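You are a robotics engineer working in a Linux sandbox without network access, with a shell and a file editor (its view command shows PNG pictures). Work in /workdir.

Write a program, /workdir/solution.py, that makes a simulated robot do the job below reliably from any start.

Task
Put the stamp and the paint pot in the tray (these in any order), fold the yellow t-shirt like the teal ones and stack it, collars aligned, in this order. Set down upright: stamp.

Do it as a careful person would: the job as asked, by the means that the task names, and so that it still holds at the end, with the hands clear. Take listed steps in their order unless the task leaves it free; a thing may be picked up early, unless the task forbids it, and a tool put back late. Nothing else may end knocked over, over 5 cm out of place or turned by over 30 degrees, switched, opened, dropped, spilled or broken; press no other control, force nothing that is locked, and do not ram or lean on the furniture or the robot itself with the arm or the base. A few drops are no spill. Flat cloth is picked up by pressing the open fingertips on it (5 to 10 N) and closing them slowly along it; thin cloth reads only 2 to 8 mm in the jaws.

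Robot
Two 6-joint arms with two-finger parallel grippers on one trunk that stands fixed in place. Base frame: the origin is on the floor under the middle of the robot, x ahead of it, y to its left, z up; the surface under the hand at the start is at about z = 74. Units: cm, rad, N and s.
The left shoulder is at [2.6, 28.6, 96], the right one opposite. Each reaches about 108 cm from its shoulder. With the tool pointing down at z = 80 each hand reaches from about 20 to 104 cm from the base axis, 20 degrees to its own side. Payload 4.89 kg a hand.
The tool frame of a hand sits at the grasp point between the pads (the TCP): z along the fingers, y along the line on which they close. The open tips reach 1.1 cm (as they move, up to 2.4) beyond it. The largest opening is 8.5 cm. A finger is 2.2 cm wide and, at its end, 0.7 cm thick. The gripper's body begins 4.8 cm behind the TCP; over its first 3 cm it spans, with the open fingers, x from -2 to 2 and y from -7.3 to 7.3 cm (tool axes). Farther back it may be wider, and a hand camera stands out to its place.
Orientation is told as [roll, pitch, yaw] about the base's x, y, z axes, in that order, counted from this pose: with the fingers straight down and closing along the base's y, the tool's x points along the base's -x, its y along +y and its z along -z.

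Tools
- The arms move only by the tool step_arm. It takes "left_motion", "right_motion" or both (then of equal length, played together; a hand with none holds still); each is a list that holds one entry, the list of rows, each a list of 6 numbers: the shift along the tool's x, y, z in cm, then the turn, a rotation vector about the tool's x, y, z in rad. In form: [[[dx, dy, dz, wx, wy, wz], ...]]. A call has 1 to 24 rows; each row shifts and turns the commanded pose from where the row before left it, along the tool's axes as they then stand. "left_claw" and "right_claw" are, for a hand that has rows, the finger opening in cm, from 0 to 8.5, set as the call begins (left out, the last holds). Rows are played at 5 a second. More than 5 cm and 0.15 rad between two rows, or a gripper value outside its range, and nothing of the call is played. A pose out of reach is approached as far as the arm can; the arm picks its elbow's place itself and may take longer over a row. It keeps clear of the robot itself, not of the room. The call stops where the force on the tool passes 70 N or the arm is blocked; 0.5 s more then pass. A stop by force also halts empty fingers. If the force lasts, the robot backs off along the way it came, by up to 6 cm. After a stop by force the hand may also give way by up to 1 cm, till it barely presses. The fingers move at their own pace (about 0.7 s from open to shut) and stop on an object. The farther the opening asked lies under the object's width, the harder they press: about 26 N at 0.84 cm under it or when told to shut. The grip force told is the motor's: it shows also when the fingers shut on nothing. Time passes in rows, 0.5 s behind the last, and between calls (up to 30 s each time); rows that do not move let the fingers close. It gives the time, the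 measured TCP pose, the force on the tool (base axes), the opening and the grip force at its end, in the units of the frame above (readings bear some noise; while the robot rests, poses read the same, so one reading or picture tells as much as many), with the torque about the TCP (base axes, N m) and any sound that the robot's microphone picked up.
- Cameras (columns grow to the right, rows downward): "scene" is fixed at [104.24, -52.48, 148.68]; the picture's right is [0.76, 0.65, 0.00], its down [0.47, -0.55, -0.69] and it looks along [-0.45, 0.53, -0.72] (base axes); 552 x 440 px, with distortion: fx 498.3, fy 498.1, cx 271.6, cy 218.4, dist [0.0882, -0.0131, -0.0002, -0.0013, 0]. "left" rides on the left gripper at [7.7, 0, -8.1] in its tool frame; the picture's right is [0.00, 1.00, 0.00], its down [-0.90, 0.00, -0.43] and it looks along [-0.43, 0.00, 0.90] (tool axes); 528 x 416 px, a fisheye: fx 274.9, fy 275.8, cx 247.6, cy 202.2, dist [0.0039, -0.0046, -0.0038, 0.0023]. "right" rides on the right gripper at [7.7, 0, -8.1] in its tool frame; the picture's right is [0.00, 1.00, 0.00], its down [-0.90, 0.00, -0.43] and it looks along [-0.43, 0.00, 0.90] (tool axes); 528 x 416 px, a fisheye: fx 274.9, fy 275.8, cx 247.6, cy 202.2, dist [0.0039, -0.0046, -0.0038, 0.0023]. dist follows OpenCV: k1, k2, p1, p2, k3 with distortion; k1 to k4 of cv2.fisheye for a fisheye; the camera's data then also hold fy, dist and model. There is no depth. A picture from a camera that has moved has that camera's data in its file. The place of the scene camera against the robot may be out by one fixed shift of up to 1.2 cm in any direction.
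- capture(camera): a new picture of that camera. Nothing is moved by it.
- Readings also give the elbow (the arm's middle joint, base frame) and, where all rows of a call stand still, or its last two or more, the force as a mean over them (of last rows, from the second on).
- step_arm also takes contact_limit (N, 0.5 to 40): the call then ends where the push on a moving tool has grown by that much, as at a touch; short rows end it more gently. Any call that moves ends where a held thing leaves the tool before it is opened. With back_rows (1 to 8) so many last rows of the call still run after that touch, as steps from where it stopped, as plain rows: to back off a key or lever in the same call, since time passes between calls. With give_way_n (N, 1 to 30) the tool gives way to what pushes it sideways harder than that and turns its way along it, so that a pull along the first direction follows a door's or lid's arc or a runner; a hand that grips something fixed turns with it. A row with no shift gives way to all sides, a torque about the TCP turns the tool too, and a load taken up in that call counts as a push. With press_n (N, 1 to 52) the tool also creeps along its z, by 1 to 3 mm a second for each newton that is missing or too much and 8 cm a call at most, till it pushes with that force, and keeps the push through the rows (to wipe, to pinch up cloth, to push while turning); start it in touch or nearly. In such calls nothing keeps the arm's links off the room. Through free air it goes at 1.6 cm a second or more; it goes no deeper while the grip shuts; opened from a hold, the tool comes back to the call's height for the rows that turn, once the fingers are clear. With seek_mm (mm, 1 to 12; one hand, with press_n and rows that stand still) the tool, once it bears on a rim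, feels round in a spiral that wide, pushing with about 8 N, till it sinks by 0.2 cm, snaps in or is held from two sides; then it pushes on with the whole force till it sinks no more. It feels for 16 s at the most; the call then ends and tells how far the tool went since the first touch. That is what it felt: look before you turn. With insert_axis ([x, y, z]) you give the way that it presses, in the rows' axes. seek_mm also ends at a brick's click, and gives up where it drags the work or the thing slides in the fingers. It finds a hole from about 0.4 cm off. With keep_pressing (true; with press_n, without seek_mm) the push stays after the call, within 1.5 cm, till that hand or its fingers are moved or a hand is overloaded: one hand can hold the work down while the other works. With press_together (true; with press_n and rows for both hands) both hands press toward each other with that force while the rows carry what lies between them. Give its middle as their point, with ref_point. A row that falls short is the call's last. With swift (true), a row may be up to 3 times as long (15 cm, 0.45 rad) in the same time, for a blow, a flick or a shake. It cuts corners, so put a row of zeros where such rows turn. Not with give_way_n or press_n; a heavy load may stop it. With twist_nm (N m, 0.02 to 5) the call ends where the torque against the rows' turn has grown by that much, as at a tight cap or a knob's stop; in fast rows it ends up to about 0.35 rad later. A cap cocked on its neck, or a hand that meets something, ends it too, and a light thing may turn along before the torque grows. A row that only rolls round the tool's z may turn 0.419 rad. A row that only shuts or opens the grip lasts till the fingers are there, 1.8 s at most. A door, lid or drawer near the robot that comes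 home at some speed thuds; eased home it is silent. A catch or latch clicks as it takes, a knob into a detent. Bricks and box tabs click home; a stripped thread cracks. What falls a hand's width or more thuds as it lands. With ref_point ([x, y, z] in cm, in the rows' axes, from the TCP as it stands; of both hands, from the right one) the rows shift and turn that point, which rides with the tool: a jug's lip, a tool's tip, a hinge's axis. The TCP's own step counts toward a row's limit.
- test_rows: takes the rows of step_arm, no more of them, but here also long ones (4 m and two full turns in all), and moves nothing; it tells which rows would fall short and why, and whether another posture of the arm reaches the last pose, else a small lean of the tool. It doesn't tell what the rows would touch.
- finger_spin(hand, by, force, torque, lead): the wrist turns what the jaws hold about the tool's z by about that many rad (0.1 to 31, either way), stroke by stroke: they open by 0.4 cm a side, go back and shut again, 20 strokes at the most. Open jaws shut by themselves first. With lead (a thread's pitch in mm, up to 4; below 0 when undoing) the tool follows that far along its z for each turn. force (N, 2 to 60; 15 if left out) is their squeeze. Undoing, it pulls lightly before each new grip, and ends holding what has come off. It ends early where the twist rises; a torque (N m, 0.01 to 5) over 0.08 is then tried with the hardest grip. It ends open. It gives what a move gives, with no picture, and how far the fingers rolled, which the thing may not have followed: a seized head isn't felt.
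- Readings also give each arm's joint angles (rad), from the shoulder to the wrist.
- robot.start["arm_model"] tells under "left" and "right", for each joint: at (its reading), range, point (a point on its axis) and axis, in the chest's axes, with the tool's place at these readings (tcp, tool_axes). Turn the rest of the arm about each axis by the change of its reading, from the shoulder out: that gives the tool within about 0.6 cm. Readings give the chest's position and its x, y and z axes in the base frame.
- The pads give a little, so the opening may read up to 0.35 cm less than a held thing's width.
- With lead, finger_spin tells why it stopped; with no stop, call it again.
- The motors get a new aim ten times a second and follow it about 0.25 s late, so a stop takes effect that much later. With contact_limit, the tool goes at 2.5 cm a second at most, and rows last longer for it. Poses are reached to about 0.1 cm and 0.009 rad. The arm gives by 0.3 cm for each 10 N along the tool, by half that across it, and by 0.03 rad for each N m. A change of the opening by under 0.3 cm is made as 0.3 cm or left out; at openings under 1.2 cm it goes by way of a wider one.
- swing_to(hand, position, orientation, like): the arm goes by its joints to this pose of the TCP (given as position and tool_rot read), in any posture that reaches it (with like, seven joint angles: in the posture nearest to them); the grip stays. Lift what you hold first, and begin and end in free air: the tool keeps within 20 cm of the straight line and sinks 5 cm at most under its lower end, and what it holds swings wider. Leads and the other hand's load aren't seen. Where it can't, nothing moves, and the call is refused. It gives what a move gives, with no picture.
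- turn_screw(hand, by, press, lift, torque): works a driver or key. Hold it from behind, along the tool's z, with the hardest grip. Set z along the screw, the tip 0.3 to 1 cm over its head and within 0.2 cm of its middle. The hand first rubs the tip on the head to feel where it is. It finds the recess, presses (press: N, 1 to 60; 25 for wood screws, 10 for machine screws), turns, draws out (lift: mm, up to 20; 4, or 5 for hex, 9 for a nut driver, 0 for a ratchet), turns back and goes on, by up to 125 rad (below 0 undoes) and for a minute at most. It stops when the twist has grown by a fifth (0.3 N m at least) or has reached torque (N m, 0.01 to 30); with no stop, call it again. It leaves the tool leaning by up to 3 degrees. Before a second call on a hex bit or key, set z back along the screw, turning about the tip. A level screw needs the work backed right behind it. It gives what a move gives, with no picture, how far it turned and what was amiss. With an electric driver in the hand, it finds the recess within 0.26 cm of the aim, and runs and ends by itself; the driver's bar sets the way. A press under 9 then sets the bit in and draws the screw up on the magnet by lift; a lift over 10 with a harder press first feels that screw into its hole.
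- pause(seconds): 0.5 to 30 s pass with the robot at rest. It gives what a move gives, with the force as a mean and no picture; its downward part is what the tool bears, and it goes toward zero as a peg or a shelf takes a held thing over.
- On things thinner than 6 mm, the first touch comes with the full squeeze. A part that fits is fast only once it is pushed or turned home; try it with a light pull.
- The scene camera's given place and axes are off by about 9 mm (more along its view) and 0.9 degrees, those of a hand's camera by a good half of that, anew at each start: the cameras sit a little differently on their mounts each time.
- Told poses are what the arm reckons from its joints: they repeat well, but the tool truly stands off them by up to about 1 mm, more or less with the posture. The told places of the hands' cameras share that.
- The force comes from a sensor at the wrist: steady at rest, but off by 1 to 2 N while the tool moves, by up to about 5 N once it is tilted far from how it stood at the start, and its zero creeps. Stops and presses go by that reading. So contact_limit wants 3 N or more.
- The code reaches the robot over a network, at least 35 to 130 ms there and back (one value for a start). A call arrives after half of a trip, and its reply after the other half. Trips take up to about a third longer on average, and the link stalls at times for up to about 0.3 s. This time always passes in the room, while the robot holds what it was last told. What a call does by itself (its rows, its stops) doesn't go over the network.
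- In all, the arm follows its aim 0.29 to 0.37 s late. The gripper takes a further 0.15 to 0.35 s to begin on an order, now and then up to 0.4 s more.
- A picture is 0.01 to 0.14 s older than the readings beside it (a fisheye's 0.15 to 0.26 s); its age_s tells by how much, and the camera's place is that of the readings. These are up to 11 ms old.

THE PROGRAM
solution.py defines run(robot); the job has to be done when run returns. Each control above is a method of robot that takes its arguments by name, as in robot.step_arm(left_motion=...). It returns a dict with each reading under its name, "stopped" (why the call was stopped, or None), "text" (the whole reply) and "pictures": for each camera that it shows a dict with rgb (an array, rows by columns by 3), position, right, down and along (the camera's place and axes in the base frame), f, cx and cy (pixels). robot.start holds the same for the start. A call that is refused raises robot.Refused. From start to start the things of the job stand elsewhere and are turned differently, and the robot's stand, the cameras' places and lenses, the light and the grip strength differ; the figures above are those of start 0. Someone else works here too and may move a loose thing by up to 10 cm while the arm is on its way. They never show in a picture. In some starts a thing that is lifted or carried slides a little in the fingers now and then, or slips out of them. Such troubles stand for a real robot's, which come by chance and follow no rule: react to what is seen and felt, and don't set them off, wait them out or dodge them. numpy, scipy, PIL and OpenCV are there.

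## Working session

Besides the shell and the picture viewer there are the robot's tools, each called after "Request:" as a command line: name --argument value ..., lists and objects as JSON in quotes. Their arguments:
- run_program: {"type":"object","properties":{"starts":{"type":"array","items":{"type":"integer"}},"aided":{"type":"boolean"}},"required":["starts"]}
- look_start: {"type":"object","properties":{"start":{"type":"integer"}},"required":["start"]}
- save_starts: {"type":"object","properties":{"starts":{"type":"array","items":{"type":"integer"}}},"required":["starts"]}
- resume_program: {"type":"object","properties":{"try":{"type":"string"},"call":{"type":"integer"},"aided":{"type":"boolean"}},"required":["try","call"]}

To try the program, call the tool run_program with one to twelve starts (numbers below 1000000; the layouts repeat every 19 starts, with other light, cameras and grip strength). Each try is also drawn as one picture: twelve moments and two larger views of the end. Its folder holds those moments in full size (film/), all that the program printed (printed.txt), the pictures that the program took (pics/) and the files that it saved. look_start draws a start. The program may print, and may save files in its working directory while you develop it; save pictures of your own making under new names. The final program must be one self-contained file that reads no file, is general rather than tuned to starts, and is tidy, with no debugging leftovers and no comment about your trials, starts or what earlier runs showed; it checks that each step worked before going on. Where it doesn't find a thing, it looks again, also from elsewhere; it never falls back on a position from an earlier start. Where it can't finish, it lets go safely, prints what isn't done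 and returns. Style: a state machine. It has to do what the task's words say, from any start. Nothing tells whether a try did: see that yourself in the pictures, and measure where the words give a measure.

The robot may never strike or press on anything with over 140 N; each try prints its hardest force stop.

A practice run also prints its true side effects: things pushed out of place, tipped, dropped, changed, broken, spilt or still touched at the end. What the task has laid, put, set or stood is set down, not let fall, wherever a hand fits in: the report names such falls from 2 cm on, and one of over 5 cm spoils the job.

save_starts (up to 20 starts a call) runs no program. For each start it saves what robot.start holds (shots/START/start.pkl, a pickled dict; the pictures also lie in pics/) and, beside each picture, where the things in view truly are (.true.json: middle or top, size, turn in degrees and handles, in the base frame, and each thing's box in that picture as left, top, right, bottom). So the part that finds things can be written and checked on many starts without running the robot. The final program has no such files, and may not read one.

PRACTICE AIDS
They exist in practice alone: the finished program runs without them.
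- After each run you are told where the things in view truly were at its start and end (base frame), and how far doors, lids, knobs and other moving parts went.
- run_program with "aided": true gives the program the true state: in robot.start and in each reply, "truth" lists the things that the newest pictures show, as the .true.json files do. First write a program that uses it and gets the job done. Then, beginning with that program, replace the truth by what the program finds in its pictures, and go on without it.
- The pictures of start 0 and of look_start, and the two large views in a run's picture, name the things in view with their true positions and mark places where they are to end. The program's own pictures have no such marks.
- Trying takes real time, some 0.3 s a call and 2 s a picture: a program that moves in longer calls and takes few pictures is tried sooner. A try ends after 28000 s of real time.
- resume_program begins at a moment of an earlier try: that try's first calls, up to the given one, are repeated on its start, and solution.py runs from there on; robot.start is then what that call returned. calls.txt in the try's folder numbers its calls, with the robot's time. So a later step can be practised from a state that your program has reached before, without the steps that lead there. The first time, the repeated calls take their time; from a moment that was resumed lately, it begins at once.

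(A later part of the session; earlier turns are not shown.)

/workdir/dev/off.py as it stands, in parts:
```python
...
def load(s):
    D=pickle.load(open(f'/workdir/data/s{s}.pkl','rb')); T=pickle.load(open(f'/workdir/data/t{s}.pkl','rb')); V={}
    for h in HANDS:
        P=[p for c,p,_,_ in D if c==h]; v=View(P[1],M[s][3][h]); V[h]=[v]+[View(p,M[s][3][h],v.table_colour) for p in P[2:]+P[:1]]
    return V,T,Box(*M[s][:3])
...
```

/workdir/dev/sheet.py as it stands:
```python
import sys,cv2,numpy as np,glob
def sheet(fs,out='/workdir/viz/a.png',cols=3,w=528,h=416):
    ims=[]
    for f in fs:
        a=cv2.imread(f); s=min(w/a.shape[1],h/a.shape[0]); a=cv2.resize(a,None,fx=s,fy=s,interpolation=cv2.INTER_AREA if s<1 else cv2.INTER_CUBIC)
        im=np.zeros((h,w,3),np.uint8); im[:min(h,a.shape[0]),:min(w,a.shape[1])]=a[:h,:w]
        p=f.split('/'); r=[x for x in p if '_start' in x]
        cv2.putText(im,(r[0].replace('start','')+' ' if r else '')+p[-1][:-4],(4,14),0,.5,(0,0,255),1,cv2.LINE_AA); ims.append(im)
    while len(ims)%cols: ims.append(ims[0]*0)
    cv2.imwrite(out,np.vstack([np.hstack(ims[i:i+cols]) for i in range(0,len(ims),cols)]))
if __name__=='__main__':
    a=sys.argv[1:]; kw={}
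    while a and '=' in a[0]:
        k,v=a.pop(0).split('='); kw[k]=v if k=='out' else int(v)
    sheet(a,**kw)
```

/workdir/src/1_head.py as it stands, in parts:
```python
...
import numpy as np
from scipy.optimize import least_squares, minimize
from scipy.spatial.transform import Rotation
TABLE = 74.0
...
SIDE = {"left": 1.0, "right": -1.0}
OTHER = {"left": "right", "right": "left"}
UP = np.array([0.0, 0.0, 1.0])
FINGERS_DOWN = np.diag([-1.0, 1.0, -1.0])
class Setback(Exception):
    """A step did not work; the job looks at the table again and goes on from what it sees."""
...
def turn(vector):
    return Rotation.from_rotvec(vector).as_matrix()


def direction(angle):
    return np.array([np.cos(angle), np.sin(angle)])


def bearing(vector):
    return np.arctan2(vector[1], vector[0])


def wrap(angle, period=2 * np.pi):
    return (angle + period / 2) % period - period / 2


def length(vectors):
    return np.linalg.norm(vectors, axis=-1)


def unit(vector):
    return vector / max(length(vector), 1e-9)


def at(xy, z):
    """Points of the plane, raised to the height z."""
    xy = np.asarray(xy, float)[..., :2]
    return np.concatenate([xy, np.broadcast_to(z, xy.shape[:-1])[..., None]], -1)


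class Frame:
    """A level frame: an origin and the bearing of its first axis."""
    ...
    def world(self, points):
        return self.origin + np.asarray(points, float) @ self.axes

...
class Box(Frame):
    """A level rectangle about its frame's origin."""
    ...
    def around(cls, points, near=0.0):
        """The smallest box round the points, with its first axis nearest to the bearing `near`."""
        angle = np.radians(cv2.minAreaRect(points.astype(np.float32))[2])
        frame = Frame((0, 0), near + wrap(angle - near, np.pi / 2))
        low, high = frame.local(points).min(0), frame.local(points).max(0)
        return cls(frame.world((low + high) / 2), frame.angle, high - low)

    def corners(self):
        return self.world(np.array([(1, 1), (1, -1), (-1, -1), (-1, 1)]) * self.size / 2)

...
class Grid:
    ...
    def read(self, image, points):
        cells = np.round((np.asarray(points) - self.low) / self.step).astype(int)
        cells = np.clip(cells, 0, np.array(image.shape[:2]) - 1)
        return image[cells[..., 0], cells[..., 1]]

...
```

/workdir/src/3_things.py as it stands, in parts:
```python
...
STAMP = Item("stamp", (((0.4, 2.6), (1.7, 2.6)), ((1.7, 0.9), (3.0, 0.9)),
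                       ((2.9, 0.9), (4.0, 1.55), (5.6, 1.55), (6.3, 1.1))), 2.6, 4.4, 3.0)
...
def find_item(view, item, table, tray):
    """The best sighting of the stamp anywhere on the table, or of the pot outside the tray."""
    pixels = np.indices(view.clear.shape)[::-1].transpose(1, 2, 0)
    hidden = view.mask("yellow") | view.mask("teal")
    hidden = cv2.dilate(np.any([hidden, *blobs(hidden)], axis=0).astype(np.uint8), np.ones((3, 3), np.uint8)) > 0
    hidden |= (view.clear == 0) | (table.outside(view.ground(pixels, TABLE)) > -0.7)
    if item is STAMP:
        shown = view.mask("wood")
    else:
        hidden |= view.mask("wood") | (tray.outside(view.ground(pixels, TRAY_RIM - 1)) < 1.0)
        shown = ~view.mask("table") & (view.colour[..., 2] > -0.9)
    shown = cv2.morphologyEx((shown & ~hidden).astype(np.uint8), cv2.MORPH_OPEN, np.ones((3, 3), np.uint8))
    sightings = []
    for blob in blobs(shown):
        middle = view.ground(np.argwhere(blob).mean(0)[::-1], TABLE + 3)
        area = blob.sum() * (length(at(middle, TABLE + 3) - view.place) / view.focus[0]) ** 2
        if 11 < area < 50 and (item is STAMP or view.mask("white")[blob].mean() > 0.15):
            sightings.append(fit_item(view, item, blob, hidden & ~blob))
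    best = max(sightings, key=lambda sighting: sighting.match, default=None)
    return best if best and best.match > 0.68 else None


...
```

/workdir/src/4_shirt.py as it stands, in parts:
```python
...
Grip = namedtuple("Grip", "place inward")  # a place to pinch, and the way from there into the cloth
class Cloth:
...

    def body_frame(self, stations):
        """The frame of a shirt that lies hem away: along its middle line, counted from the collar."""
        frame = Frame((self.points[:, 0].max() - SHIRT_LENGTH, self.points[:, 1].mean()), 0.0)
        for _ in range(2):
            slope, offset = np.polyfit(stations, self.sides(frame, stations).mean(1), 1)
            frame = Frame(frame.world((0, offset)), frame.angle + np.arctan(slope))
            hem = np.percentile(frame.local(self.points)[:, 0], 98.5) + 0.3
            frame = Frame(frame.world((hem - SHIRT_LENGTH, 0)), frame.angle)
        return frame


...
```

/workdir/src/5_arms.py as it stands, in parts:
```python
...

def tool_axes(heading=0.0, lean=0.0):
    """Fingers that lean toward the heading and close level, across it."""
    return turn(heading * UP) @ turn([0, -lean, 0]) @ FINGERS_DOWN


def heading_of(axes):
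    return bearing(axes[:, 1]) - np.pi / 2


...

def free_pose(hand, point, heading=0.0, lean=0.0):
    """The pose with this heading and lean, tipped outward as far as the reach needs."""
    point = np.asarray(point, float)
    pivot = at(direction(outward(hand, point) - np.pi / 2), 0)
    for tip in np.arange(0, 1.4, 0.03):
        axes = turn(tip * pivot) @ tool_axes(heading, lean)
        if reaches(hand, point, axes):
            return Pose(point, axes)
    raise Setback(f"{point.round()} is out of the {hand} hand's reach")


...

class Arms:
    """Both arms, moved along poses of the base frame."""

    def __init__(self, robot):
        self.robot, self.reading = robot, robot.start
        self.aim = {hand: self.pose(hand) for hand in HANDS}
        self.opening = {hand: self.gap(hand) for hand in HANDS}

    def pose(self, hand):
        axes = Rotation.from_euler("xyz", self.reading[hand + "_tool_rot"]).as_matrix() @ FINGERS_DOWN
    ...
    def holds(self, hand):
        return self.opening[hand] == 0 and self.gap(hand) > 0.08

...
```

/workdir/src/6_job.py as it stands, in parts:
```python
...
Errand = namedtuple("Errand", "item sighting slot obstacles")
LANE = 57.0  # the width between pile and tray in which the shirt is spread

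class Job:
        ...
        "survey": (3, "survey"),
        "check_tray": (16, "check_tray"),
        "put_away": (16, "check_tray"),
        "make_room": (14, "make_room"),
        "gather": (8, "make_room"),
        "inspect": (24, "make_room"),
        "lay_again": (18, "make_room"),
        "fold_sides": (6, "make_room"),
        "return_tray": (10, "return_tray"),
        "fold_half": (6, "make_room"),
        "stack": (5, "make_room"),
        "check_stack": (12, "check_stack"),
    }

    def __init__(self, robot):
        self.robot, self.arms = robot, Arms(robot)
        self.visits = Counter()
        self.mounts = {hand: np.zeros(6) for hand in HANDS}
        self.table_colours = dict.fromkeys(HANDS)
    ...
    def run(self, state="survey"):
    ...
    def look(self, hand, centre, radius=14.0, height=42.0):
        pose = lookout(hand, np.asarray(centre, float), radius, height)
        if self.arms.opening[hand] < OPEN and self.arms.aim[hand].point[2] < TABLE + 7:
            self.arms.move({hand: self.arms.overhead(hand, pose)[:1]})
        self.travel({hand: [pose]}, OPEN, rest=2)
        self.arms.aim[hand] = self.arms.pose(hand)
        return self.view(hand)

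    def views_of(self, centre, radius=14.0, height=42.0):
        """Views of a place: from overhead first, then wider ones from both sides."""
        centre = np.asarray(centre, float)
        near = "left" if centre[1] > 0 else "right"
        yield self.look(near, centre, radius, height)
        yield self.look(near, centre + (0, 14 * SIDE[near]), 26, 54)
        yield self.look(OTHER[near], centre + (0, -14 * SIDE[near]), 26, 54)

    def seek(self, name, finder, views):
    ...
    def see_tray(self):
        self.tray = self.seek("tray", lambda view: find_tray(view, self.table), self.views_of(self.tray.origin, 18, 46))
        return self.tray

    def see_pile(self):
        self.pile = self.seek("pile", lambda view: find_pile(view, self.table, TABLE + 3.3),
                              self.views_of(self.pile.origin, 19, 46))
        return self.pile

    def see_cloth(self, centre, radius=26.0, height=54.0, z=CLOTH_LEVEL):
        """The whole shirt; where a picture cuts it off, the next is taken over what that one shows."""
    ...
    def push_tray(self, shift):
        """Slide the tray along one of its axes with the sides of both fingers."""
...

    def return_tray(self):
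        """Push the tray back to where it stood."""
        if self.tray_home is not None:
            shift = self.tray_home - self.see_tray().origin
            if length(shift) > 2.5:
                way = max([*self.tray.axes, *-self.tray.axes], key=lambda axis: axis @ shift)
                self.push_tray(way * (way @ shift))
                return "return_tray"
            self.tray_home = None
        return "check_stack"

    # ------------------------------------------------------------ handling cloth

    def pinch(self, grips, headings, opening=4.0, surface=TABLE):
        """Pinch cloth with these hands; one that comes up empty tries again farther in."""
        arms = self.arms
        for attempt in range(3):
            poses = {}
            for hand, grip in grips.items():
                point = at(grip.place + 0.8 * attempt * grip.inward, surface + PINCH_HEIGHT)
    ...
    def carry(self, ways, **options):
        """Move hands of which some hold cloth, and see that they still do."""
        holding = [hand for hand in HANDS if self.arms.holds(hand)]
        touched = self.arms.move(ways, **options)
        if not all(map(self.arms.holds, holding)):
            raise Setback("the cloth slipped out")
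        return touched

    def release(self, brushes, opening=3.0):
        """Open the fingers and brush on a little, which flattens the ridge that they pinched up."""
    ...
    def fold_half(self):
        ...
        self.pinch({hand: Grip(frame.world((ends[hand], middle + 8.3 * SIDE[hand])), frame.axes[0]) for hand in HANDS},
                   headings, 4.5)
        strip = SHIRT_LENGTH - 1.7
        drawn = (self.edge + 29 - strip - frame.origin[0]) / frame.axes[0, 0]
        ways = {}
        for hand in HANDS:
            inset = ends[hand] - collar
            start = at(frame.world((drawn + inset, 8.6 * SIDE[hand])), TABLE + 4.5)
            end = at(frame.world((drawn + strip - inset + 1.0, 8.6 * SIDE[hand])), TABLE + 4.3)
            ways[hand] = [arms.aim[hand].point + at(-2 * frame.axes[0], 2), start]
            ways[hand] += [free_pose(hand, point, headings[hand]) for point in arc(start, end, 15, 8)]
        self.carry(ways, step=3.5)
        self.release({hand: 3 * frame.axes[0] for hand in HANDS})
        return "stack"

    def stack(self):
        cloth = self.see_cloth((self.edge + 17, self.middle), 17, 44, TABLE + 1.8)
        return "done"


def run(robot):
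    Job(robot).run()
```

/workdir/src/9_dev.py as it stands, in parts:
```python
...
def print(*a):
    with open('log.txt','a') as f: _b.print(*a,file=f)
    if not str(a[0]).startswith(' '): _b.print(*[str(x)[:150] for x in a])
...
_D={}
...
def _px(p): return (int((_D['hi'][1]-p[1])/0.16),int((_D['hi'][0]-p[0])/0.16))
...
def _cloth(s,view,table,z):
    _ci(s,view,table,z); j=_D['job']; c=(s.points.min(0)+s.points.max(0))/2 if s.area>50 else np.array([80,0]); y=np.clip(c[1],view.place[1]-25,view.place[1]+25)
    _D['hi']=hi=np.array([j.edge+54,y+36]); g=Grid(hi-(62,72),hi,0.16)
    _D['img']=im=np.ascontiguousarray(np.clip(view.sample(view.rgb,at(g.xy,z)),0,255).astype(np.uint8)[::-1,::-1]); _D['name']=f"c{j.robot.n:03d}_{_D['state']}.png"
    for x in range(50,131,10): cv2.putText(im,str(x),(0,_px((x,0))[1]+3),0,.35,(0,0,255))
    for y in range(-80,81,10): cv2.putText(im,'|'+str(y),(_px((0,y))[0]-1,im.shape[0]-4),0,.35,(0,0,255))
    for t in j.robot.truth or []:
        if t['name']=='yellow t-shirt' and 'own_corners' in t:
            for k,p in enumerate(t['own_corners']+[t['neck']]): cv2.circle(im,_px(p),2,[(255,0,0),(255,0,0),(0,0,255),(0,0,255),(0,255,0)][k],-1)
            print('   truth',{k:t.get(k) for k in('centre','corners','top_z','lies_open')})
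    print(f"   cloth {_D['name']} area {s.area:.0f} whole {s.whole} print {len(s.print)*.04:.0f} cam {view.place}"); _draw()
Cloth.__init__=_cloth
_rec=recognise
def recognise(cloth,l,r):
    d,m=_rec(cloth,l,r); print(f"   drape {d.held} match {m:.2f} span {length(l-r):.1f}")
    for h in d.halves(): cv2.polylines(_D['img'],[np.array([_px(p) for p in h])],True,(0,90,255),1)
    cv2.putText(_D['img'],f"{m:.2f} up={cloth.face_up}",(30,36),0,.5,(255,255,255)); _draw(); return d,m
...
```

View /workdir/viz/a.png

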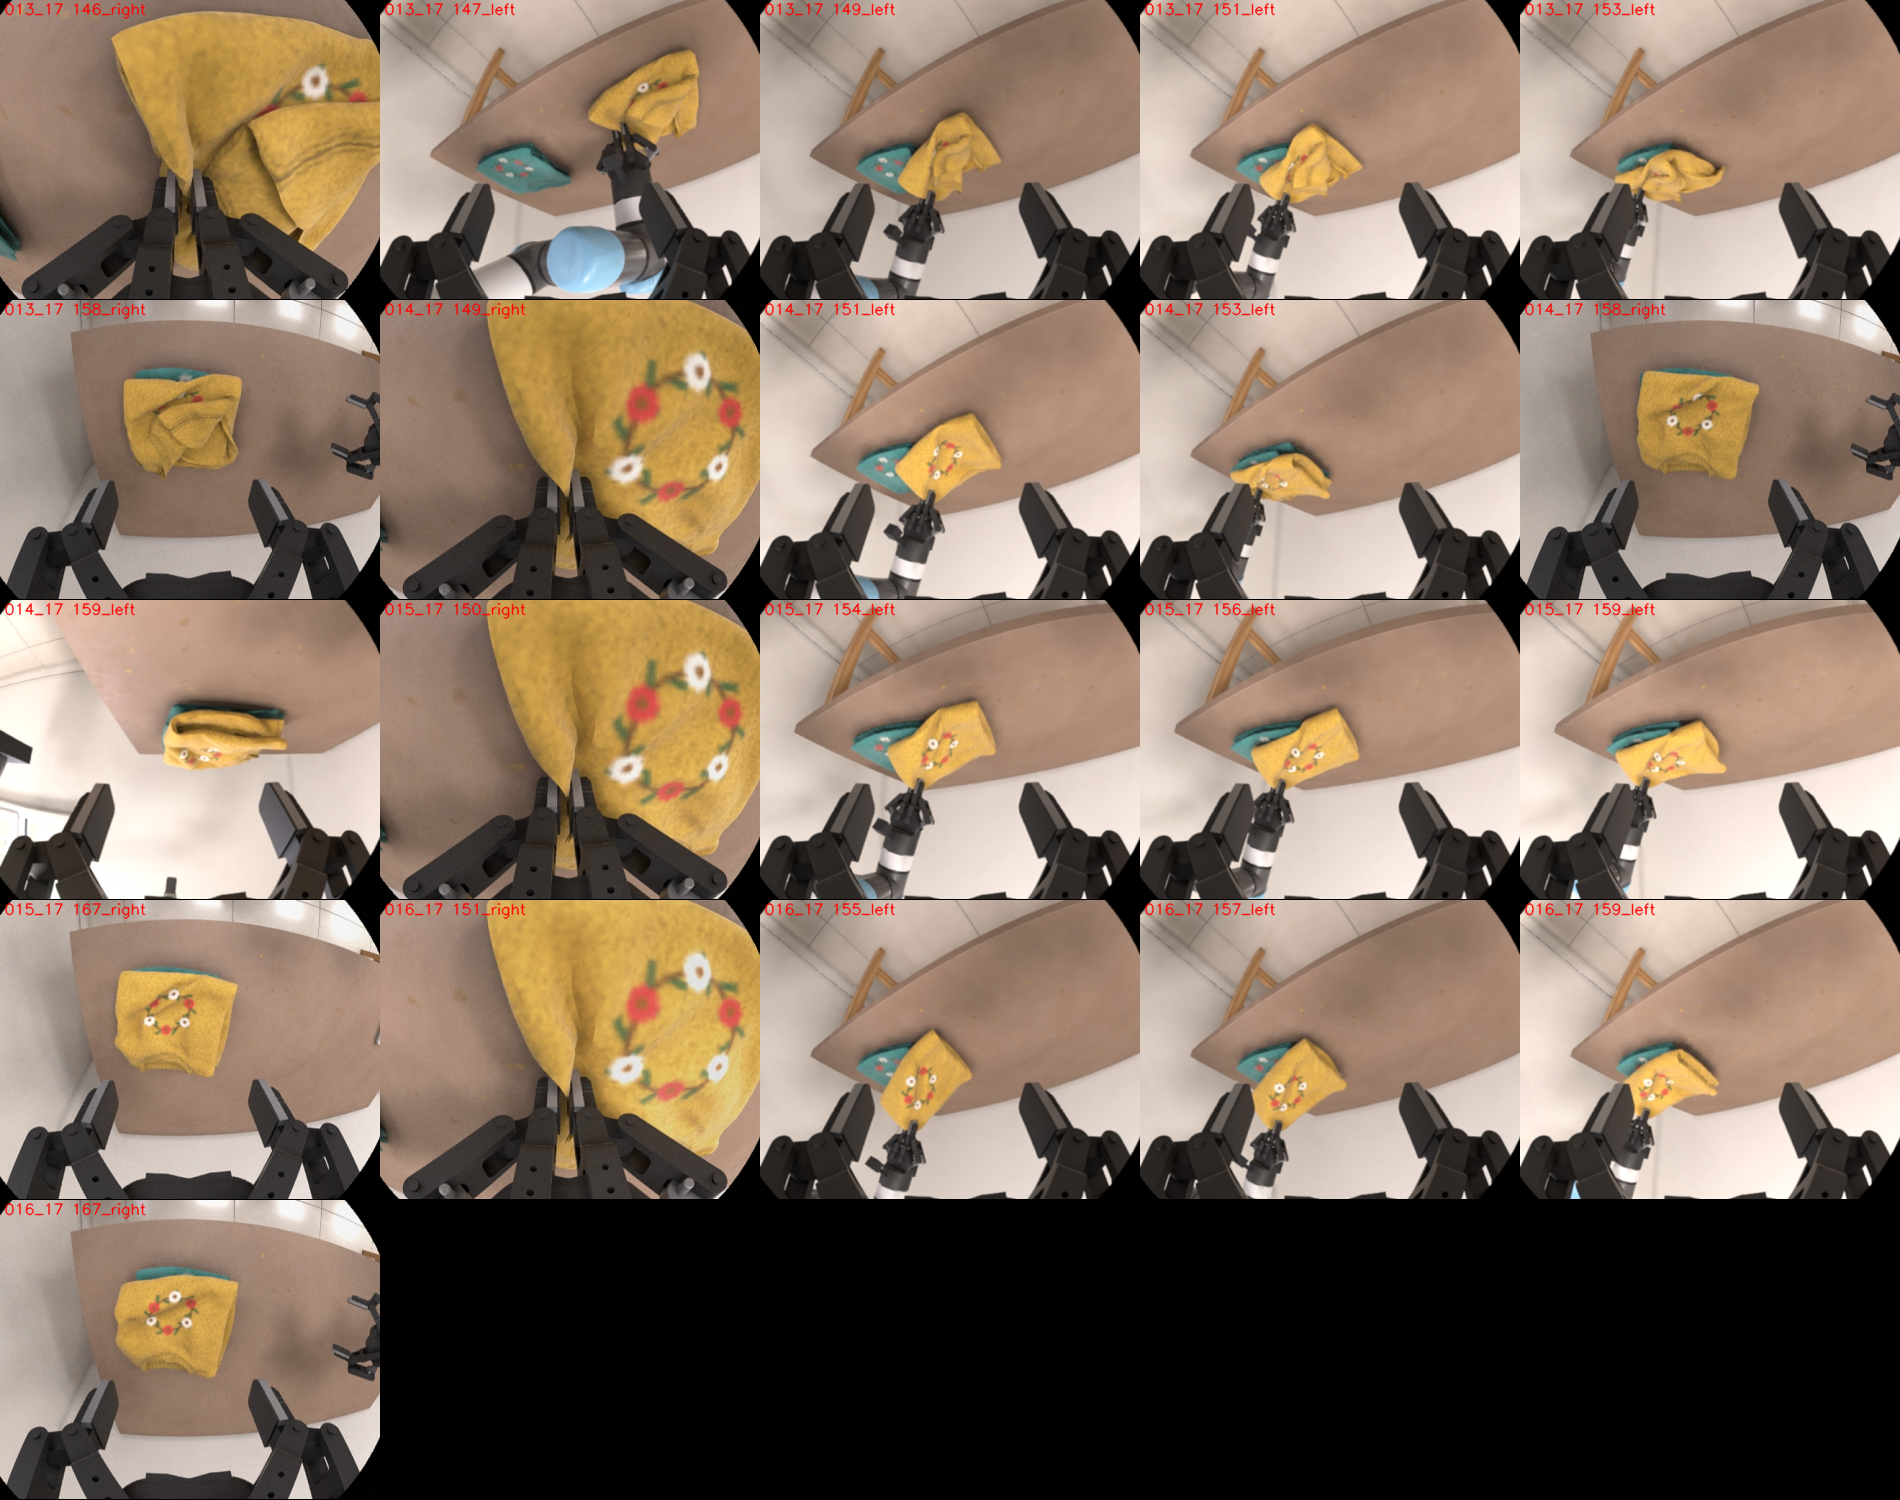

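```bash
cd /workdir && python3 - <<'E'
s=open('src/3_things.py').read()
s=s.replace("best.match > 0.68 else None","best.match > (0.58 if item is STAMP else 0.68) else None")
open('src/3_things.py','w').write(s)

s=open('src/5_arms.py').read()
s=s.replace('''def tool_axes(heading=0.0, lean=0.0):
    """Fingers that lean toward the heading and close level, across it."""
    return turn(heading * UP) @ turn([0, -lean, 0]) @ FINGERS_DOWN
''','''def tool_axes(heading=0.0, lean=0.0, tilt=0.0):
    """Fingers that lean toward the heading, tilt to its left, and close across it."""
    return turn(heading * UP) @ turn([tilt, 0, 0]) @ turn([0, -lean, 0]) @ FINGERS_DOWN
''')
s=s.replace('''def free_pose(hand, point, heading=0.0, lean=0.0):
    """The pose with this heading and lean, tipped outward as far as the reach needs."""''','''def free_pose(hand, point, heading=0.0, lean=0.0, tilt=0.0):
    """The pose with this heading, lean and tilt, tipped outward as far as the reach needs."""''')
s=s.replace("axes = turn(tip * pivot) @ tool_axes(heading, lean)","axes = turn(tip * pivot) @ tool_axes(heading, lean, tilt)")
s=s.replace('''class Arms:
''','''def tow(start, end, hitch):
    """The places of a pinch, and the bearings on the way, that tow a flat packet from one frame to another.
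    Like a trailer, it follows a point behind its middle, which is led along a smooth curve."""
    drawbar = length(hitch) + 70 / length(hitch)
    axle = hitch - drawbar * unit(hitch)
    ends = np.array([frame.world(axle) for frame in (start, end)])
    slopes = [length(ends[1] - ends[0]) * unit(hitch) @ frame.axes for frame in (start, end)]
    curve, shares = CubicHermiteSpline((0, 1), ends, slopes), np.linspace(0, 1, 60)
    bearings = bearing(curve(shares, 1).T)
    return curve(shares) + drawbar * direction(bearings).T, wrap(bearings - bearing(hitch))


class Arms:
''')
open('src/5_arms.py','w').write(s)

s=open('src/1_head.py').read()
s=s.replace("from scipy.optimize","from scipy.interpolate import CubicHermiteSpline\nfrom scipy.optimize")
open('src/1_head.py','w').write(s)

s=open('src/4_shirt.py').read()
s=s.replace('''    def body_frame(self''','''    def edges(self, box):
        """Beside each corner of a box, where the cloth ends along it and across it."""
        crosswise = Frame(box.origin, box.angle + np.pi / 2)
        ends, sides = -self.sides(crosswise, (7.5, -7.5)), self.sides(box, (8.0, -8.0))
        return np.array([(ends[0, 0], sides[0, 1]), (ends[1, 0], sides[0, 0]),
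                         (ends[1, 1], sides[1, 0]), (ends[0, 1], sides[1, 1])])

    def body_frame(self''')
open('src/4_shirt.py','w').write(s)

s=open('src/6_job.py').read()
s=s.replace('''        "return_tray": (10, "return_tray"),
''','')
s=s.replace('"stack": (5, "make_room"),','"stack": (8, "stack"),')
a=s.index("    def return_tray(self):"); b=s.index("    # ------------------------------------------------------------ handling cloth")
s=s[:a]+'''    def return_tray(self):
        """Push the tray back to where it stood."""
        for _ in range(5):
            shift = self.tray_home - self.see_tray().origin
            if length(shift) < 2.5:
                self.tray_home = None
                return
            way = max([*self.tray.axes, *-self.tray.axes], key=lambda axis: axis @ shift)
            self.push_tray(way * (way @ shift))
        raise Setback("the tray does not go back to its place")

'''+s[b:]
s=s.replace('''        yield self.look(OTHER[near], centre + (0, -14 * SIDE[near]), 26, 54)
''','''        if not self.arms.holds(OTHER[near]):
            yield self.look(OTHER[near], centre + (0, -14 * SIDE[near]), 26, 54)
''')
s=s.replace("drawn + strip - inset + 1.0","drawn + strip - inset + 2.5")
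a=s.index("    def stack(self):"); b=s.index("def run(robot):")
s=s[:a]+'''    # ------------------------------------------------------------ stacking

    def stack(self):
        """Check the packet, and tow it by its side up onto the pile; on the way the tray is put back."""
        pile = self.see_pile()
        cloth = self.see_cloth((self.edge + 17, self.middle), 17, 44, TABLE + 1.8)
        packet = Box.around(cloth.points)
        print("   packet", packet.origin, packet.size, round(np.degrees(packet.angle)), round(cloth.area / packet.size.prod(), 2), "pile", pile.origin, pile.size, round(np.degrees(pile.angle)))
        if not cloth.face_up or np.abs(packet.size - pile.size).max() > 5:
            return "make_room"
        skew = bearing(pile.origin - packet.origin) - (packet.angle + pile.angle - np.pi) / 2
        along = np.clip(10 * np.tan(skew), -5.5, 5.5)
        hitch = np.array([along, cloth.sides(packet, [along])[0, 0] + 1.2])
        self.pinch({"right": Grip(packet.world(hitch), packet.axes[1])}, {"right": packet.angle}, 5.0)
        places, headings = tow(packet, Frame(pile.world((0, -1.2)), pile.angle), hitch)
        to_go = np.cumsum(np.r_[0, length(np.diff(places[::-1], axis=0))])[::-1]

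        def poses(stations):
            way = []
            for station in stations:
                i = np.abs(to_go - station).argmin()
                height = np.interp(station, *zip(*CLIMB))
                way.append(free_pose("right", at(places[i], TABLE + height), headings[i], 0.0,
                                     np.interp(station, (24, 36), (0.3, 0.1))))
            return way

        stations = np.linspace(to_go[0], 0, int(to_go[0] / 2.4) + 2)[1:]
        if self.tray_home is not None:
            halt = max(1, (stations > 27).sum())
            self.carry({"right": poses(stations[:halt])}, step=3)
            self.return_tray()
            stations = stations[halt:]
        self.carry({"right": poses(stations)}, step=3)
        self.release({"right": -2 * pile.axes[1]}, 3.5)
        return "check_stack"

    def check_stack(self):
        """Measure the shirt against the pile's edges, and draw out the corner that falls shortest."""
        pile = self.pile
        cloth = self.see_cloth(pile.origin, 19, 46, TABLE + 5.5)
        signs = np.array([(1, 1), (1, -1), (-1, -1), (-1, 1)])
        edges = cloth.edges(pile)
        lack = pile.size / 2 - signs * edges
        print("   lack", lack.round(1).tolist())
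        if np.abs(lack).max() < 1.5 or lack.max() < 0.8 or self.visits["check_stack"] > 3:
            self.stacked = True
            return "check_tray"
        worst = np.argmax(np.maximum(lack, 0).sum(1) + lack.max(1))
        grip = Grip(pile.world(edges[worst] - signs[worst] * (2.6, 1.2)), -signs[worst, 1] * pile.axes[1])
        self.pinch({"right": grip}, {"right": pile.angle}, 5.0, TABLE + 5.5)
        pull = at((signs[worst] * lack[worst]) @ pile.axes, 0)
        start = self.arms.aim["right"]
        self.carry({"right": [free_pose("right", start.point + way, heading_of(start.axes))
                              for way in (1.2 * UP, 1.2 * (pull + UP), 1.2 * pull + 0.6 * UP)]}, step=1.5)
        self.release({"right": -1.5 * grip.inward}, 3.5)
        return "check_stack"


'''+s[b:]
s=s.replace("LANE = 57.0","CLIMB = ((0, 7.7), (3, 10.3), (8, 13), (13, 14), (19, 13.5), (24, 11.5), (31, 7), (38, 4.5))  # (to go, height)\nLANE = 57.0")
open('src/6_job.py','w').write(s)

s=open('src/9_dev.py').read()
s=s.replace("""            print('   truth',{k:t.get(k) for k in('centre','corners','top_z','lies_open')})
""","""            print('   truth',{k:t.get(k) for k in('centre','corners','top_z','lies_open')})
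            if 'stack' in _D['state']:
                for p in t['corners']: cv2.circle(im,_px(p),3,(255,255,255),1)
        if 'teal' in t['name'] and 'stack' in _D['state']:
            print('   teal',t['centre'],t['yaw'],t['size'])
            cv2.polylines(im,[np.array([_px(p) for p in Box(t['centre'][:2],np.radians(t['yaw']),t['size'][:2]).corners()])],True,(255,0,0) if t['centre'][2]>76 else (0,0,255),1)
""")
open('src/9_dev.py','w').write(s)
E
python3 -c "
import pickle,glob
p,m,c,t=pickle.load(open(sorted(glob.glob('/workdir/runs/019_start0/v*.pkl'))[6],'rb'))
for x in t: print(x)
"
dev/build.sh "{'real':2700}"; rm -f STOP
```

```text
{'name': 'stamp', 'centre': [85.9, -7.9, 77.1], 'size': [5.2, 5.2, 6.3], 'yaw': 109.0, 'tilt': 0, 'foot_top_z': [74.0, 80.3]}
{'name': 'tray', 'top': [77.3, 10.6, 74.4], 'size': [10.0, 18.0], 'yaw': -85.0}
{'name': 'paint pot', 'centre': [76.7, -4.3, 76.7], 'size': [4.4, 4.4, 5.5], 'yaw': 123.0, 'tilt': 0, 'foot_top_z': [74.0, 79.5]}
{'name': 'yellow t-shirt', 'centre': [88.8, -23.2, 77.0], 'corners': [[89.1, -13.2, 74.9], [79.7, -13.5, 75.5], [87.6, -33.8, 75.3], [100.1, -27.1, 74.6]], 'top_z': 82.8, 'own_corners': [[81.1, -21.0, 74.2], [87.6, -26.1, 74.5], [87.4, -31.8, 74.1], [83.5, -14.2, 74.1]], 'lies_open': 0.18, 'neck': [98.7, -25.9, 74.9]}
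{'name': 'folded teal t-shirt', 'centre': [87.2, -50.3, 77.1], 'size': [21.5, 24.4, 2.1], 'yaw': -60.0, 'tilt': 0, 'foot_top_z': [76.1, 78.1]}
{'name': 'folded teal t-shirt', 'centre': [88.4, -50.4, 75.0], 'size': [21.5, 24.4, 2.1], 'yaw': -62.0, 'tilt': 0, 'foot_top_z': [73.8, 76.2]}
{'name': 'tray', 'centre': [77.3, 10.6, 75.1], 'size': [11.0, 19.0, 2.2], 'yaw': -85.0, 'tilt': 0, 'foot_top_z': [74.0, 76.2]}
1430 solution.py
```

Request:
run_program --starts '[17,1,0,9,13,11]' --aided true

```text
start 17: the program ran to its end; ended at 249 s after 131 calls; force stops 0; side effects: market tee on the floor; picture: runs/020_start17/film.png
truly, at the start (base frame, cm): stamp middle [74.1, 12.0, 77.1], turned 46.0 degrees; tray top [76.0, 42.0, 74.4], turned -90.0 degrees; paint pot middle [85.6, 12.4, 76.7], turned 37.0 degrees; yellow t-shirt middle [80.4, -4.4, 77.0], its own corners (two of the hem, then the upper outer ends) [[72.8, -2.0, 74.2], [79.2, -7.2, 74.5], [78.8, -12.9, 74.1], [75.4, 4.8, 74.1]], the middle of its top edge [90.2, -7.4, 74.9], 18% lying open; tray middle [76.0, 42.0, 75.1], turned -90.0 degrees; folded teal t-shirt middle [79.5, -36.1, 77.1], turned -94.0 degrees; folded teal t-shirt middle [80.4, -37.3, 75.0], turned -97.0 degrees
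truly, at the end (base frame, cm): stamp middle [71.3, 42.2, 77.5], turned 100.0 degrees; tray top [76.0, 42.0, 74.4], turned -90.0 degrees; paint pot middle [80.9, 42.1, 77.1], turned 37.0 degrees; yellow t-shirt middle [49.1, -9.8, 2.1], its own corners (two of the hem, then the upper outer ends) [[61.2, -9.7, 0.2], [57.2, -17.9, 0.4], [28.0, -15.6, 0.1], [56.0, -1.6, 0.2]], the middle of its top edge [46.4, -13.5, 0.4], 27% lying open; folded teal t-shirt middle [79.5, -36.1, 77.1], turned -94.0 degrees; folded teal t-shirt middle [80.4, -37.3, 75.0], turned -97.0 degrees
lay_again: the cloth slipped out
gather: the yellow t-shirt is not seen whole
gather: the yellow t-shirt is not seen whole
gather: the yellow t-shirt is not seen whole
gather: the yellow t-shirt is not seen whole
gather: the yellow t-shirt is not seen whole
gather: the yellow t-shirt is not seen whole
gather: the yellow t-shirt is not seen whole
Giving up: 'gather' was tried 8 times.
Not done: the yellow t-shirt is not folded and stacked neatly

start 1: the program ran to its end; ended at 581 s after 235 calls; force stops 0; side effects: none; picture: runs/020_start1/film.png
truly, at the start (base frame, cm): stamp middle [84.9, 32.8, 77.1], turned 99.0 degrees; tray top [76.0, 62.0, 74.4], turned -90.0 degrees; paint pot middle [68.0, 41.4, 76.7], turned 71.0 degrees; yellow t-shirt middle [82.8, 15.7, 77.0], its own corners (two of the hem, then the upper outer ends) [[74.9, 14.4, 74.2], [82.9, 12.6, 74.5], [85.1, 7.4, 74.1], [74.1, 21.6, 74.1]], the middle of its top edge [92.8, 17.4, 74.9], 18% lying open
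truly, at the end (base frame, cm): stamp middle [80.8, 62.3, 77.5], turned 99.0 degrees; tray top [76.0, 62.0, 74.4], turned -90.0 degrees; paint pot middle [71.4, 62.3, 77.1], turned 71.0 degrees; yellow t-shirt middle [75.7, 27.6, 73.8], its own corners (two of the hem, then the upper outer ends) [[98.4, 7.4, 74.8], [65.0, 0.5, 75.3], [55.7, 32.2, 63.1], [96.6, 46.1, 76.0]], the middle of its top edge [69.0, 47.6, 74.2], 89% lying open; folded teal t-shirt middle [89.0, -15.5, 77.1], turned -110.0 degrees; folded teal t-shirt middle [89.7, -16.4, 75.0], turned -113.0 degrees; tray middle [76.0, 62.0, 75.1], turned -90.0 degrees
inspect: the shirt was not held by two far points
Not done: the yellow t-shirt is not folded and stacked neatly

start 0: the program ran to its end; ended at 587 s after 224 calls; force stops 0; side effects: tee tray was pushed out of place; picture: runs/020_start0/film.png
truly, at the start (base frame, cm): stamp middle [85.9, -7.9, 77.1], turned 109.0 degrees; tray top [77.3, 10.6, 74.4], turned -85.0 degrees; paint pot middle [76.7, -4.3, 76.7], turned 123.0 degrees; yellow t-shirt middle [88.8, -23.2, 77.0], its own corners (two of the hem, then the upper outer ends) [[81.1, -21.0, 74.2], [87.6, -26.1, 74.5], [87.4, -31.8, 74.1], [83.5, -14.2, 74.1]], the middle of its top edge [98.7, -25.9, 74.9], 18% lying open; tray middle [77.3, 10.6, 75.1], turned -85.0 degrees; folded teal t-shirt middle [87.2, -50.3, 77.1], turned -60.0 degrees; folded teal t-shirt middle [88.4, -50.4, 75.0], turned -62.0 degrees
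truly, at the end (base frame, cm): stamp middle [80.1, 28.4, 77.5], turned 166.0 degrees; tray top [75.6, 28.0, 74.4], turned -85.0 degrees; paint pot middle [71.2, 27.3, 77.1], turned 123.0 degrees; yellow t-shirt middle [95.5, -9.5, 74.6], its own corners (two of the hem, then the upper outer ends) [[102.5, 19.8, 74.6], [85.4, -4.4, 75.3], [105.1, -37.4, 76.0], [74.4, 4.7, 74.4]], the middle of its top edge [82.6, -22.9, 74.2], 64% lying open; folded teal t-shirt middle [87.2, -50.3, 77.1], turned -60.0 degrees; folded teal t-shirt middle [88.4, -50.4, 75.0], turned -62.0 degrees; tray middle [75.6, 28.0, 75.1], turned -85.0 degrees
lay_again: the left hand fell short of its goal
Not done: the yellow t-shirt is not folded and stacked neatly; the tray is not back in its place

start 9: the program ran to its end; ended at 585 s after 223 calls; force stops 1, the hardest at 70 N; side effects: none; picture: runs/020_start9/film.png
truly, at the start (base frame, cm): stamp middle [69.6, -1.1, 77.1], turned -84.0 degrees; tray top [81.0, 32.0, 74.4], turned -90.0 degrees; paint pot middle [84.2, -0.5, 76.7], turned 88.0 degrees; yellow t-shirt middle [90.2, -12.8, 77.0], its own corners (two of the hem, then the upper outer ends) [[83.5, -8.2, 74.2], [88.1, -15.1, 74.5], [86.1, -20.5, 74.1], [88.1, -2.5, 74.1]], the middle of its top edge [98.6, -18.5, 74.9], 17% lying open; tray middle [81.0, 32.0, 75.1], turned -90.0 degrees
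truly, at the end (base frame, cm): stamp middle [76.7, 32.2, 77.5], turned -84.0 degrees; tray top [81.0, 32.0, 74.4], turned -90.0 degrees; paint pot middle [85.8, 32.1, 77.1], turned 146.0 degrees; yellow t-shirt middle [86.5, -7.6, 74.3], its own corners (two of the hem, then the upper outer ends) [[75.2, 20.4, 74.9], [106.9, 13.0, 75.5], [98.3, -19.7, 76.0], [61.3, -12.7, 70.5]], the middle of its top edge [81.7, -28.9, 74.2], 93% lying open; tray middle [81.0, 32.0, 75.1], turned -90.0 degrees; folded teal t-shirt middle [92.1, -45.4, 77.1], turned -116.0 degrees; folded teal t-shirt middle [92.6, -46.0, 75.0], turned -119.0 degrees
inspect: the shirt was not held by two far points
gather: the left hand fell short of its goal
letting go: the right hand fell short of its goal
gather: a move was stopped: stopped in row 2 (right hand): the force on the tool passed its limit at 70 N (the readings are from after the stop); the 
Not done: the yellow t-shirt is not folded and stacked neatly

start 13: the program ran to its end; ended at 589 s after 233 calls; force stops 0; side effects: none; picture: runs/020_start13/film.png
truly, at the start (base frame, cm): stamp middle [85.0, 9.2, 77.1], turned -30.0 degrees; tray top [86.0, 32.0, 74.4], turned -90.0 degrees; paint pot middle [76.0, -5.7, 76.7], turned -142.0 degrees; yellow t-shirt middle [92.5, -16.2, 77.0], its own corners (two of the hem, then the upper outer ends) [[85.9, -11.6, 74.2], [90.4, -18.5, 74.5], [88.4, -23.8, 74.1], [90.3, -5.9, 74.1]], the middle of its top edge [100.9, -21.9, 74.9], 18% lying open; tray middle [86.0, 32.0, 75.1], turned -90.0 degrees; folded teal t-shirt middle [97.1, -43.6, 77.1], turned -92.0 degrees; folded teal t-shirt middle [98.0, -44.6, 75.0], turned -95.0 degrees
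truly, at the end (base frame, cm): stamp middle [91.1, 32.6, 77.5], turned -36.0 degrees; tray top [86.4, 33.0, 74.4], turned -96.0 degrees; paint pot middle [82.5, 33.2, 77.1], turned -147.0 degrees; yellow t-shirt middle [86.8, -5.1, 74.0], its own corners (two of the hem, then the upper outer ends) [[108.5, 15.9, 75.2], [76.4, 23.2, 75.3], [66.8, -9.1, 65.4], [105.9, -25.2, 75.7]], the middle of its top edge [81.2, -25.7, 74.2], 92% lying open; folded teal t-shirt middle [98.7, -43.0, 77.1], turned -85.0 degrees; folded teal t-shirt middle [98.1, -44.5, 75.0], turned -95.0 degrees; tray middle [86.4, 33.0, 75.1], turned -96.0 degrees
Not done: the yellow t-shirt is not folded and stacked neatly

start 11: the program ran to its end; ended at 510 s after 226 calls; force stops 0; side effects: none; picture: runs/020_start11/film.png
truly, at the start (base frame, cm): stamp middle [92.1, -6.8, 77.1], turned 45.0 degrees; tray top [86.0, 12.0, 74.4], turned -90.0 degrees; paint pot middle [75.9, -8.3, 76.7], turned 167.0 degrees; yellow t-shirt middle [84.3, -36.4, 77.0], its own corners (two of the hem, then the upper outer ends) [[77.4, -32.3, 74.2], [82.5, -38.8, 74.5], [80.9, -44.3, 74.1], [81.4, -26.3, 74.1]], the middle of its top edge [93.2, -41.4, 74.9], 18% lying open
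truly, at the end (base frame, cm): stamp middle [90.6, 12.3, 77.5], turned 48.0 degrees; tray top [86.0, 12.4, 74.4], turned -90.0 degrees; paint pot middle [81.8, 12.5, 77.1], turned 167.0 degrees; yellow t-shirt middle [81.5, -69.2, 78.9], its own corners (two of the hem, then the upper outer ends) [[81.6, -58.5, 78.4], [85.1, -75.8, 78.8], [86.2, -70.9, 79.5], [79.7, -53.9, 74.5]], the middle of its top edge [97.0, -70.8, 78.3], 34% lying open
Done.
```

```bash
cd /workdir; for s in 11 17; do echo "---- $s"; grep -v "^  #" runs/020_start$s/log.txt | grep -v truth | cut -c1-170; done; python3 dev/sheet.py cols=5 w=380 h=327 runs/020_start11/c*.png
```

```text
---- 11
 == survey @0 t=0 real 0
 == check_tray @11 t=14 real 24
 == put_away @13 t=17 real 28
 == check_tray @21 t=34 real 48
 == put_away @24 t=38 real 53
 == check_tray @32 t=56 real 72
 == make_room @35 t=60 real 77
 == gather @43 t=78 real 97
   cloth c045_gather.png area 314 whole True print 0 cam [ 68.9 -21.9 128.2]
   pinch {'right': array([ 80.5, -25.4])}
   cloth c051_gather.png area 735 whole False print 0 cam [ 67.2  -4.7 116.5]
   pinch {'left': array([ 76.7, -26.3])}
   cloth c059_gather.png area 569 whole False print 12 cam [ 76.8 -23.8 115.6]
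   pinch {'right': array([ 84.9, -20.8])}
 == inspect @67 t=133 real 502
   cloth c069_inspect.png area 1021 whole True print 9 cam [ 66.8 -15.8 128. ]
   drape (array([ 47.3, -13.8]), array([ 3.9, 14.3])) match 0.91 span 43.9
 == lay_again @69 t=137 real 511
   pinch {'left': array([ 78.9, -14.4]), 'right': array([ 88.9, -35.1])}
 == inspect @77 t=163 real 675
   cloth c079_inspect.png area 919 whole True print 0 cam [ 66.7 -16.  128. ]
   drape (array([47.3, -6.9]), array([40.1, 17.1])) match 0.79 span 23.3
 == gather @79 t=167 real 684
   cloth c081_gather.png area 868 whole True print 0 cam [ 68.7 -21.9 128.1]
   pinch {'right': array([97.1, -4.4])}
   cloth c087_gather.png area 837 whole False print 0 cam [ 67.2  -4.9 116.4]
   pinch {'left': array([ 74.3, -14.3])}
   cloth c094_gather.png area 613 whole False print 0 cam [ 76.7 -23.8 115.4]
   pinch {'right': array([ 86. , -19.6])}
 == inspect @102 t=223 real 1007
   cloth c104_inspect.png area 1110 whole True print 0 cam [ 66.7 -15.9 128. ]
   drape (array([ 43.7, -17.2]), array([10.1, 22.4])) match 0.91 span 47.8
 == lay_again @104 t=227 real 1014
   pinch {'left': array([75.3, -4.6]), 'right': array([100.1, -40.9])}
 == inspect @112 t=254 real 1156
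   cloth c114_inspect.png area 1428 whole True print 5 cam [ 66.7 -15.9 128. ]
   drape (array([12.5, 25. ]), array([  7.6, -19.8])) match 0.97 span 46.1
 == lay_again @114 t=258 real 1161
   pinch {'left': array([ 70.5, -30.9]), 'right': array([ 98.3, -44.2])}
 == inspect @122 t=282 real 1274
   cloth c124_inspect.png area 1413 whole True print 0 cam [ 66.8 -15.9 128. ]
   drape (array([40.1, 17.1]), array([ 7.6, 19.8])) match 0.88 span 33.3
 == lay_again @124 t=286 real 1279
   pinch {'left': array([73., 11.]), 'right': array([96.5,  4.7])}
 == inspect @132 t=307 real 1388
   cloth c134_inspect.png area 1343 whole True print 0 cam [ 66.9  -3.2 128. ]
   drape (array([47.3, 17.2]), array([ 47.3, -13.8])) match 0.93 span 27.6
 == fold_sides @134 t=311 real 1394
   cloth c136_fold_sides.png area 1345 whole True print 0 cam [ 66.8  -3.  128.1]
   pinch {'left': array([70.8, 18.1])}
   pinch {'right': array([ 70.7, -24.2])}
   cloth c150_fold_sides.png area 879 whole True print 0 cam [ 66.7  -2.9 127.6]
   pinch {'left': array([102.3,  10.3])}
   pinch {'right': array([ 98.5, -18.1])}
 == fold_half @162 t=365 real 1608
   cloth c164_fold_half.png area 808 whole True print 0 cam [ 67.1  -3.  127.6]
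   pinch {'left': array([72.8,  7.3]), 'right': array([70.6, -9.2])}
   cloth c172_fold_half.png area 907 whole True print 0 cam [ 66.8  -3.3 127.7]
   pinch {'left': array([75.5,  6.2]), 'right': array([ 73.6, -10.3])}
 == stack @179 t=410 real 1826
   cloth c183_stack.png area 544 whole True print 14 cam [ 73.8  -6.1 118. ]
   packet [90.4 -1.4] [25.6 24.1] -11 0.88 pile [ 87.2 -66.8] [23.  20.7] 5
   pinch {'right': array([ 88.5, -11.9])}
 == check_stack @198 t=456 real 2073
   teal [86.7, -68.4, 77.1] -89.0 [21.5, 24.4, 2.1]
   teal [88.3, -67.3, 75.0] -89.0 [21.5, 24.4, 2.1]
   cloth c200_check_stack.png area 473 whole True print 9 cam [ 75.7 -66.8 119.8]
   lack [[1.2, -0.0], [0.2, 0.1], [4.6, 4.1], [2.7, -3.7]]
   pinch {'right': array([ 83.3, -72.2])}
 == check_stack @206 t=470 real 2147
   teal [86.7, -68.4, 77.1] -89.0 [21.5, 24.4, 2.1]
   teal [88.3, -67.3, 75.0] -89.0 [21.5, 24.4, 2.1]
   cloth c208_check_stack.png area 475 whole True print 8 cam [ 75.6 -66.8 119.7]
   lack [[6.7, 7.6], [2.2, 0.1], [-0.1, -1.9], [-2.7, -3.1]]
   pinch {'right': array([ 89.3, -65.1])}
 == check_stack @214 t=488 real 2244
   teal [86.6, -68.4, 77.1] -89.0 [21.5, 24.4, 2.1]
   teal [88.3, -67.3, 75.0] -89.0 [21.5, 24.4, 2.1]
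   cloth c216_check_stack.png area 465 whole True print 10 cam [ 75.7 -67.  119.7]
   lack [[-2.0, -1.7], [1.4, 2.1], [7.0, 5.1], [-1.0, -1.7]]
   pinch {'right': array([ 85.6, -71. ])}
 == check_stack @222 t=504 real 2330
   teal [86.6, -68.5, 77.1] -89.0 [21.5, 24.4, 2.1]
   teal [88.3, -67.3, 75.0] -89.0 [21.5, 24.4, 2.1]
   cloth c224_check_stack.png area 556 whole True print 12 cam [ 75.7 -66.7 119.7]
   lack [[4.7, 4.4], [2.3, -1.5], [-3.7, -2.3], [-2.3, -1.3]]
 == check_tray @224 t=506 real 2333
Done.
 == end t=510 real 2337
---- 17
 == survey @0 t=0 real 0
 == check_tray @11 t=14 real 21
 == put_away @13 t=16 real 25
 == check_tray @21 t=34 real 46
 == put_away @24 t=38 real 51
 == check_tray @32 t=56 real 74
 == make_room @35 t=60 real 79
 == gather @35 t=60 real 79
   cloth c037_gather.png area 325 whole True print 0 cam [ 58.5  -0.3 127.4]
   pinch {'left': array([73.9,  5.3])}
   cloth c043_gather.png area 903 whole False print 0 cam [ 69.   -2.3 116.5]
   pinch {'right': array([67.,  8.])}
   cloth c050_gather.png area 958 whole False print 0 cam [ 69.6  13.7 115. ]
   pinch {'left': array([71. , 15.2])}
 == inspect @58 t=119 real 545
   cloth c060_inspect.png area 1206 whole True print 0 cam [ 56.4   5.5 127.4]
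   drape (array([12.5, 25. ]), array([ 43.7, -17.2])) match 0.93 span 50.9
 == lay_again @60 t=123 real 555
   pinch {'left': array([102. ,  32.4]), 'right': array([70.2, -6.4])}
lay_again: the cloth slipped out
 == make_room @75 t=169 real 860
 == gather @75 t=169 real 860
   cloth c077_gather.png area 13 whole True print 0 cam [ 58.6  -0.4 127.4]
   cloth c079_gather.png area 14 whole True print 0 cam [ 52.8  -0.4 127.6]
   cloth c081_gather.png area 3 whole True print 0 cam [ 45.9  -0.1 128.5]
   cloth c083_gather.png area 0 whole True print 0 cam [ 43.7  -0.6 127.6]
gather: the yellow t-shirt is not seen whole
 == make_room @83 t=181 real 876
 == gather @83 t=181 real 876
   cloth c085_gather.png area 13 whole True print 0 cam [ 58.7  -0.5 127.4]
   cloth c087_gather.png area 16 whole True print 0 cam [ 52.8  -0.4 127.6]
   cloth c089_gather.png area 3 whole True print 0 cam [ 45.8  -0.2 128.6]
   cloth c091_gather.png area 0 whole True print 0 cam [ 43.8  -0.5 127.6]
gather: the yellow t-shirt is not seen whole
 == make_room @91 t=192 real 892
 == gather @91 t=192 real 892
   cloth c093_gather.png area 12 whole True print 0 cam [ 58.8  -0.4 127.5]
   cloth c095_gather.png area 15 whole True print 0 cam [ 52.8  -0.4 127.6]
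   cloth c097_gather.png area 3 whole True print 0 cam [ 45.7  -0.2 128.6]
   cloth c099_gather.png area 0 whole True print 0 cam [ 43.7  -0.5 127.6]
gather: the yellow t-shirt is not seen whole
 == make_room @99 t=204 real 911
 == gather @99 t=204 real 911
   cloth c101_gather.png area 13 whole True print 0 cam [ 58.8  -0.4 127.5]
   cloth c103_gather.png area 15 whole True print 0 cam [ 52.8  -0.5 127.6]
   cloth c105_gather.png area 3 whole True print 0 cam [ 45.8  -0.2 128.5]
   cloth c107_gather.png area 0 whole True print 0 cam [ 43.8  -0.5 127.6]
gather: the yellow t-shirt is not seen whole
 == make_room @107 t=215 real 928
 == gather @107 t=215 real 928
   cloth c109_gather.png area 11 whole True print 0 cam [ 58.7  -0.4 127.5]
   cloth c111_gather.png area 16 whole True print 0 cam [ 52.8  -0.5 127.6]
   cloth c113_gather.png area 3 whole True print 0 cam [ 45.7  -0.1 128.6]
   cloth c115_gather.png area 0 whole True print 0 cam [ 43.7  -0.4 127.7]
gather: the yellow t-shirt is not seen whole
 == make_room @115 t=226 real 944
 == gather @115 t=226 real 944
   cloth c117_gather.png area 13 whole True print 0 cam [ 58.7  -0.4 127.5]
   cloth c119_gather.png area 15 whole True print 0 cam [ 52.8  -0.4 127.5]
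   cloth c121_gather.png area 3 whole True print 0 cam [ 45.8  -0.2 128.5]
   cloth c123_gather.png area 0 whole True print 0 cam [ 43.7  -0.5 127.5]
gather: the yellow t-shirt is not seen whole
 == make_room @123 t=237 real 961
 == gather @123 t=237 real 961
   cloth c125_gather.png area 10 whole True print 0 cam [ 58.7  -0.4 127.5]
   cloth c127_gather.png area 17 whole True print 0 cam [ 52.7  -0.4 127.6]
   cloth c129_gather.png area 3 whole True print 0 cam [ 45.8  -0.2 128.6]
   cloth c131_gather.png area 0 whole True print 0 cam [ 43.8  -0.5 127.6]
gather: the yellow t-shirt is not seen whole
 == make_room @131 t=249 real 979
Giving up: 'gather' was tried 8 times.
Not done: the yellow t-shirt is not folded and stacked neatly
 == end t=249 real 979
```

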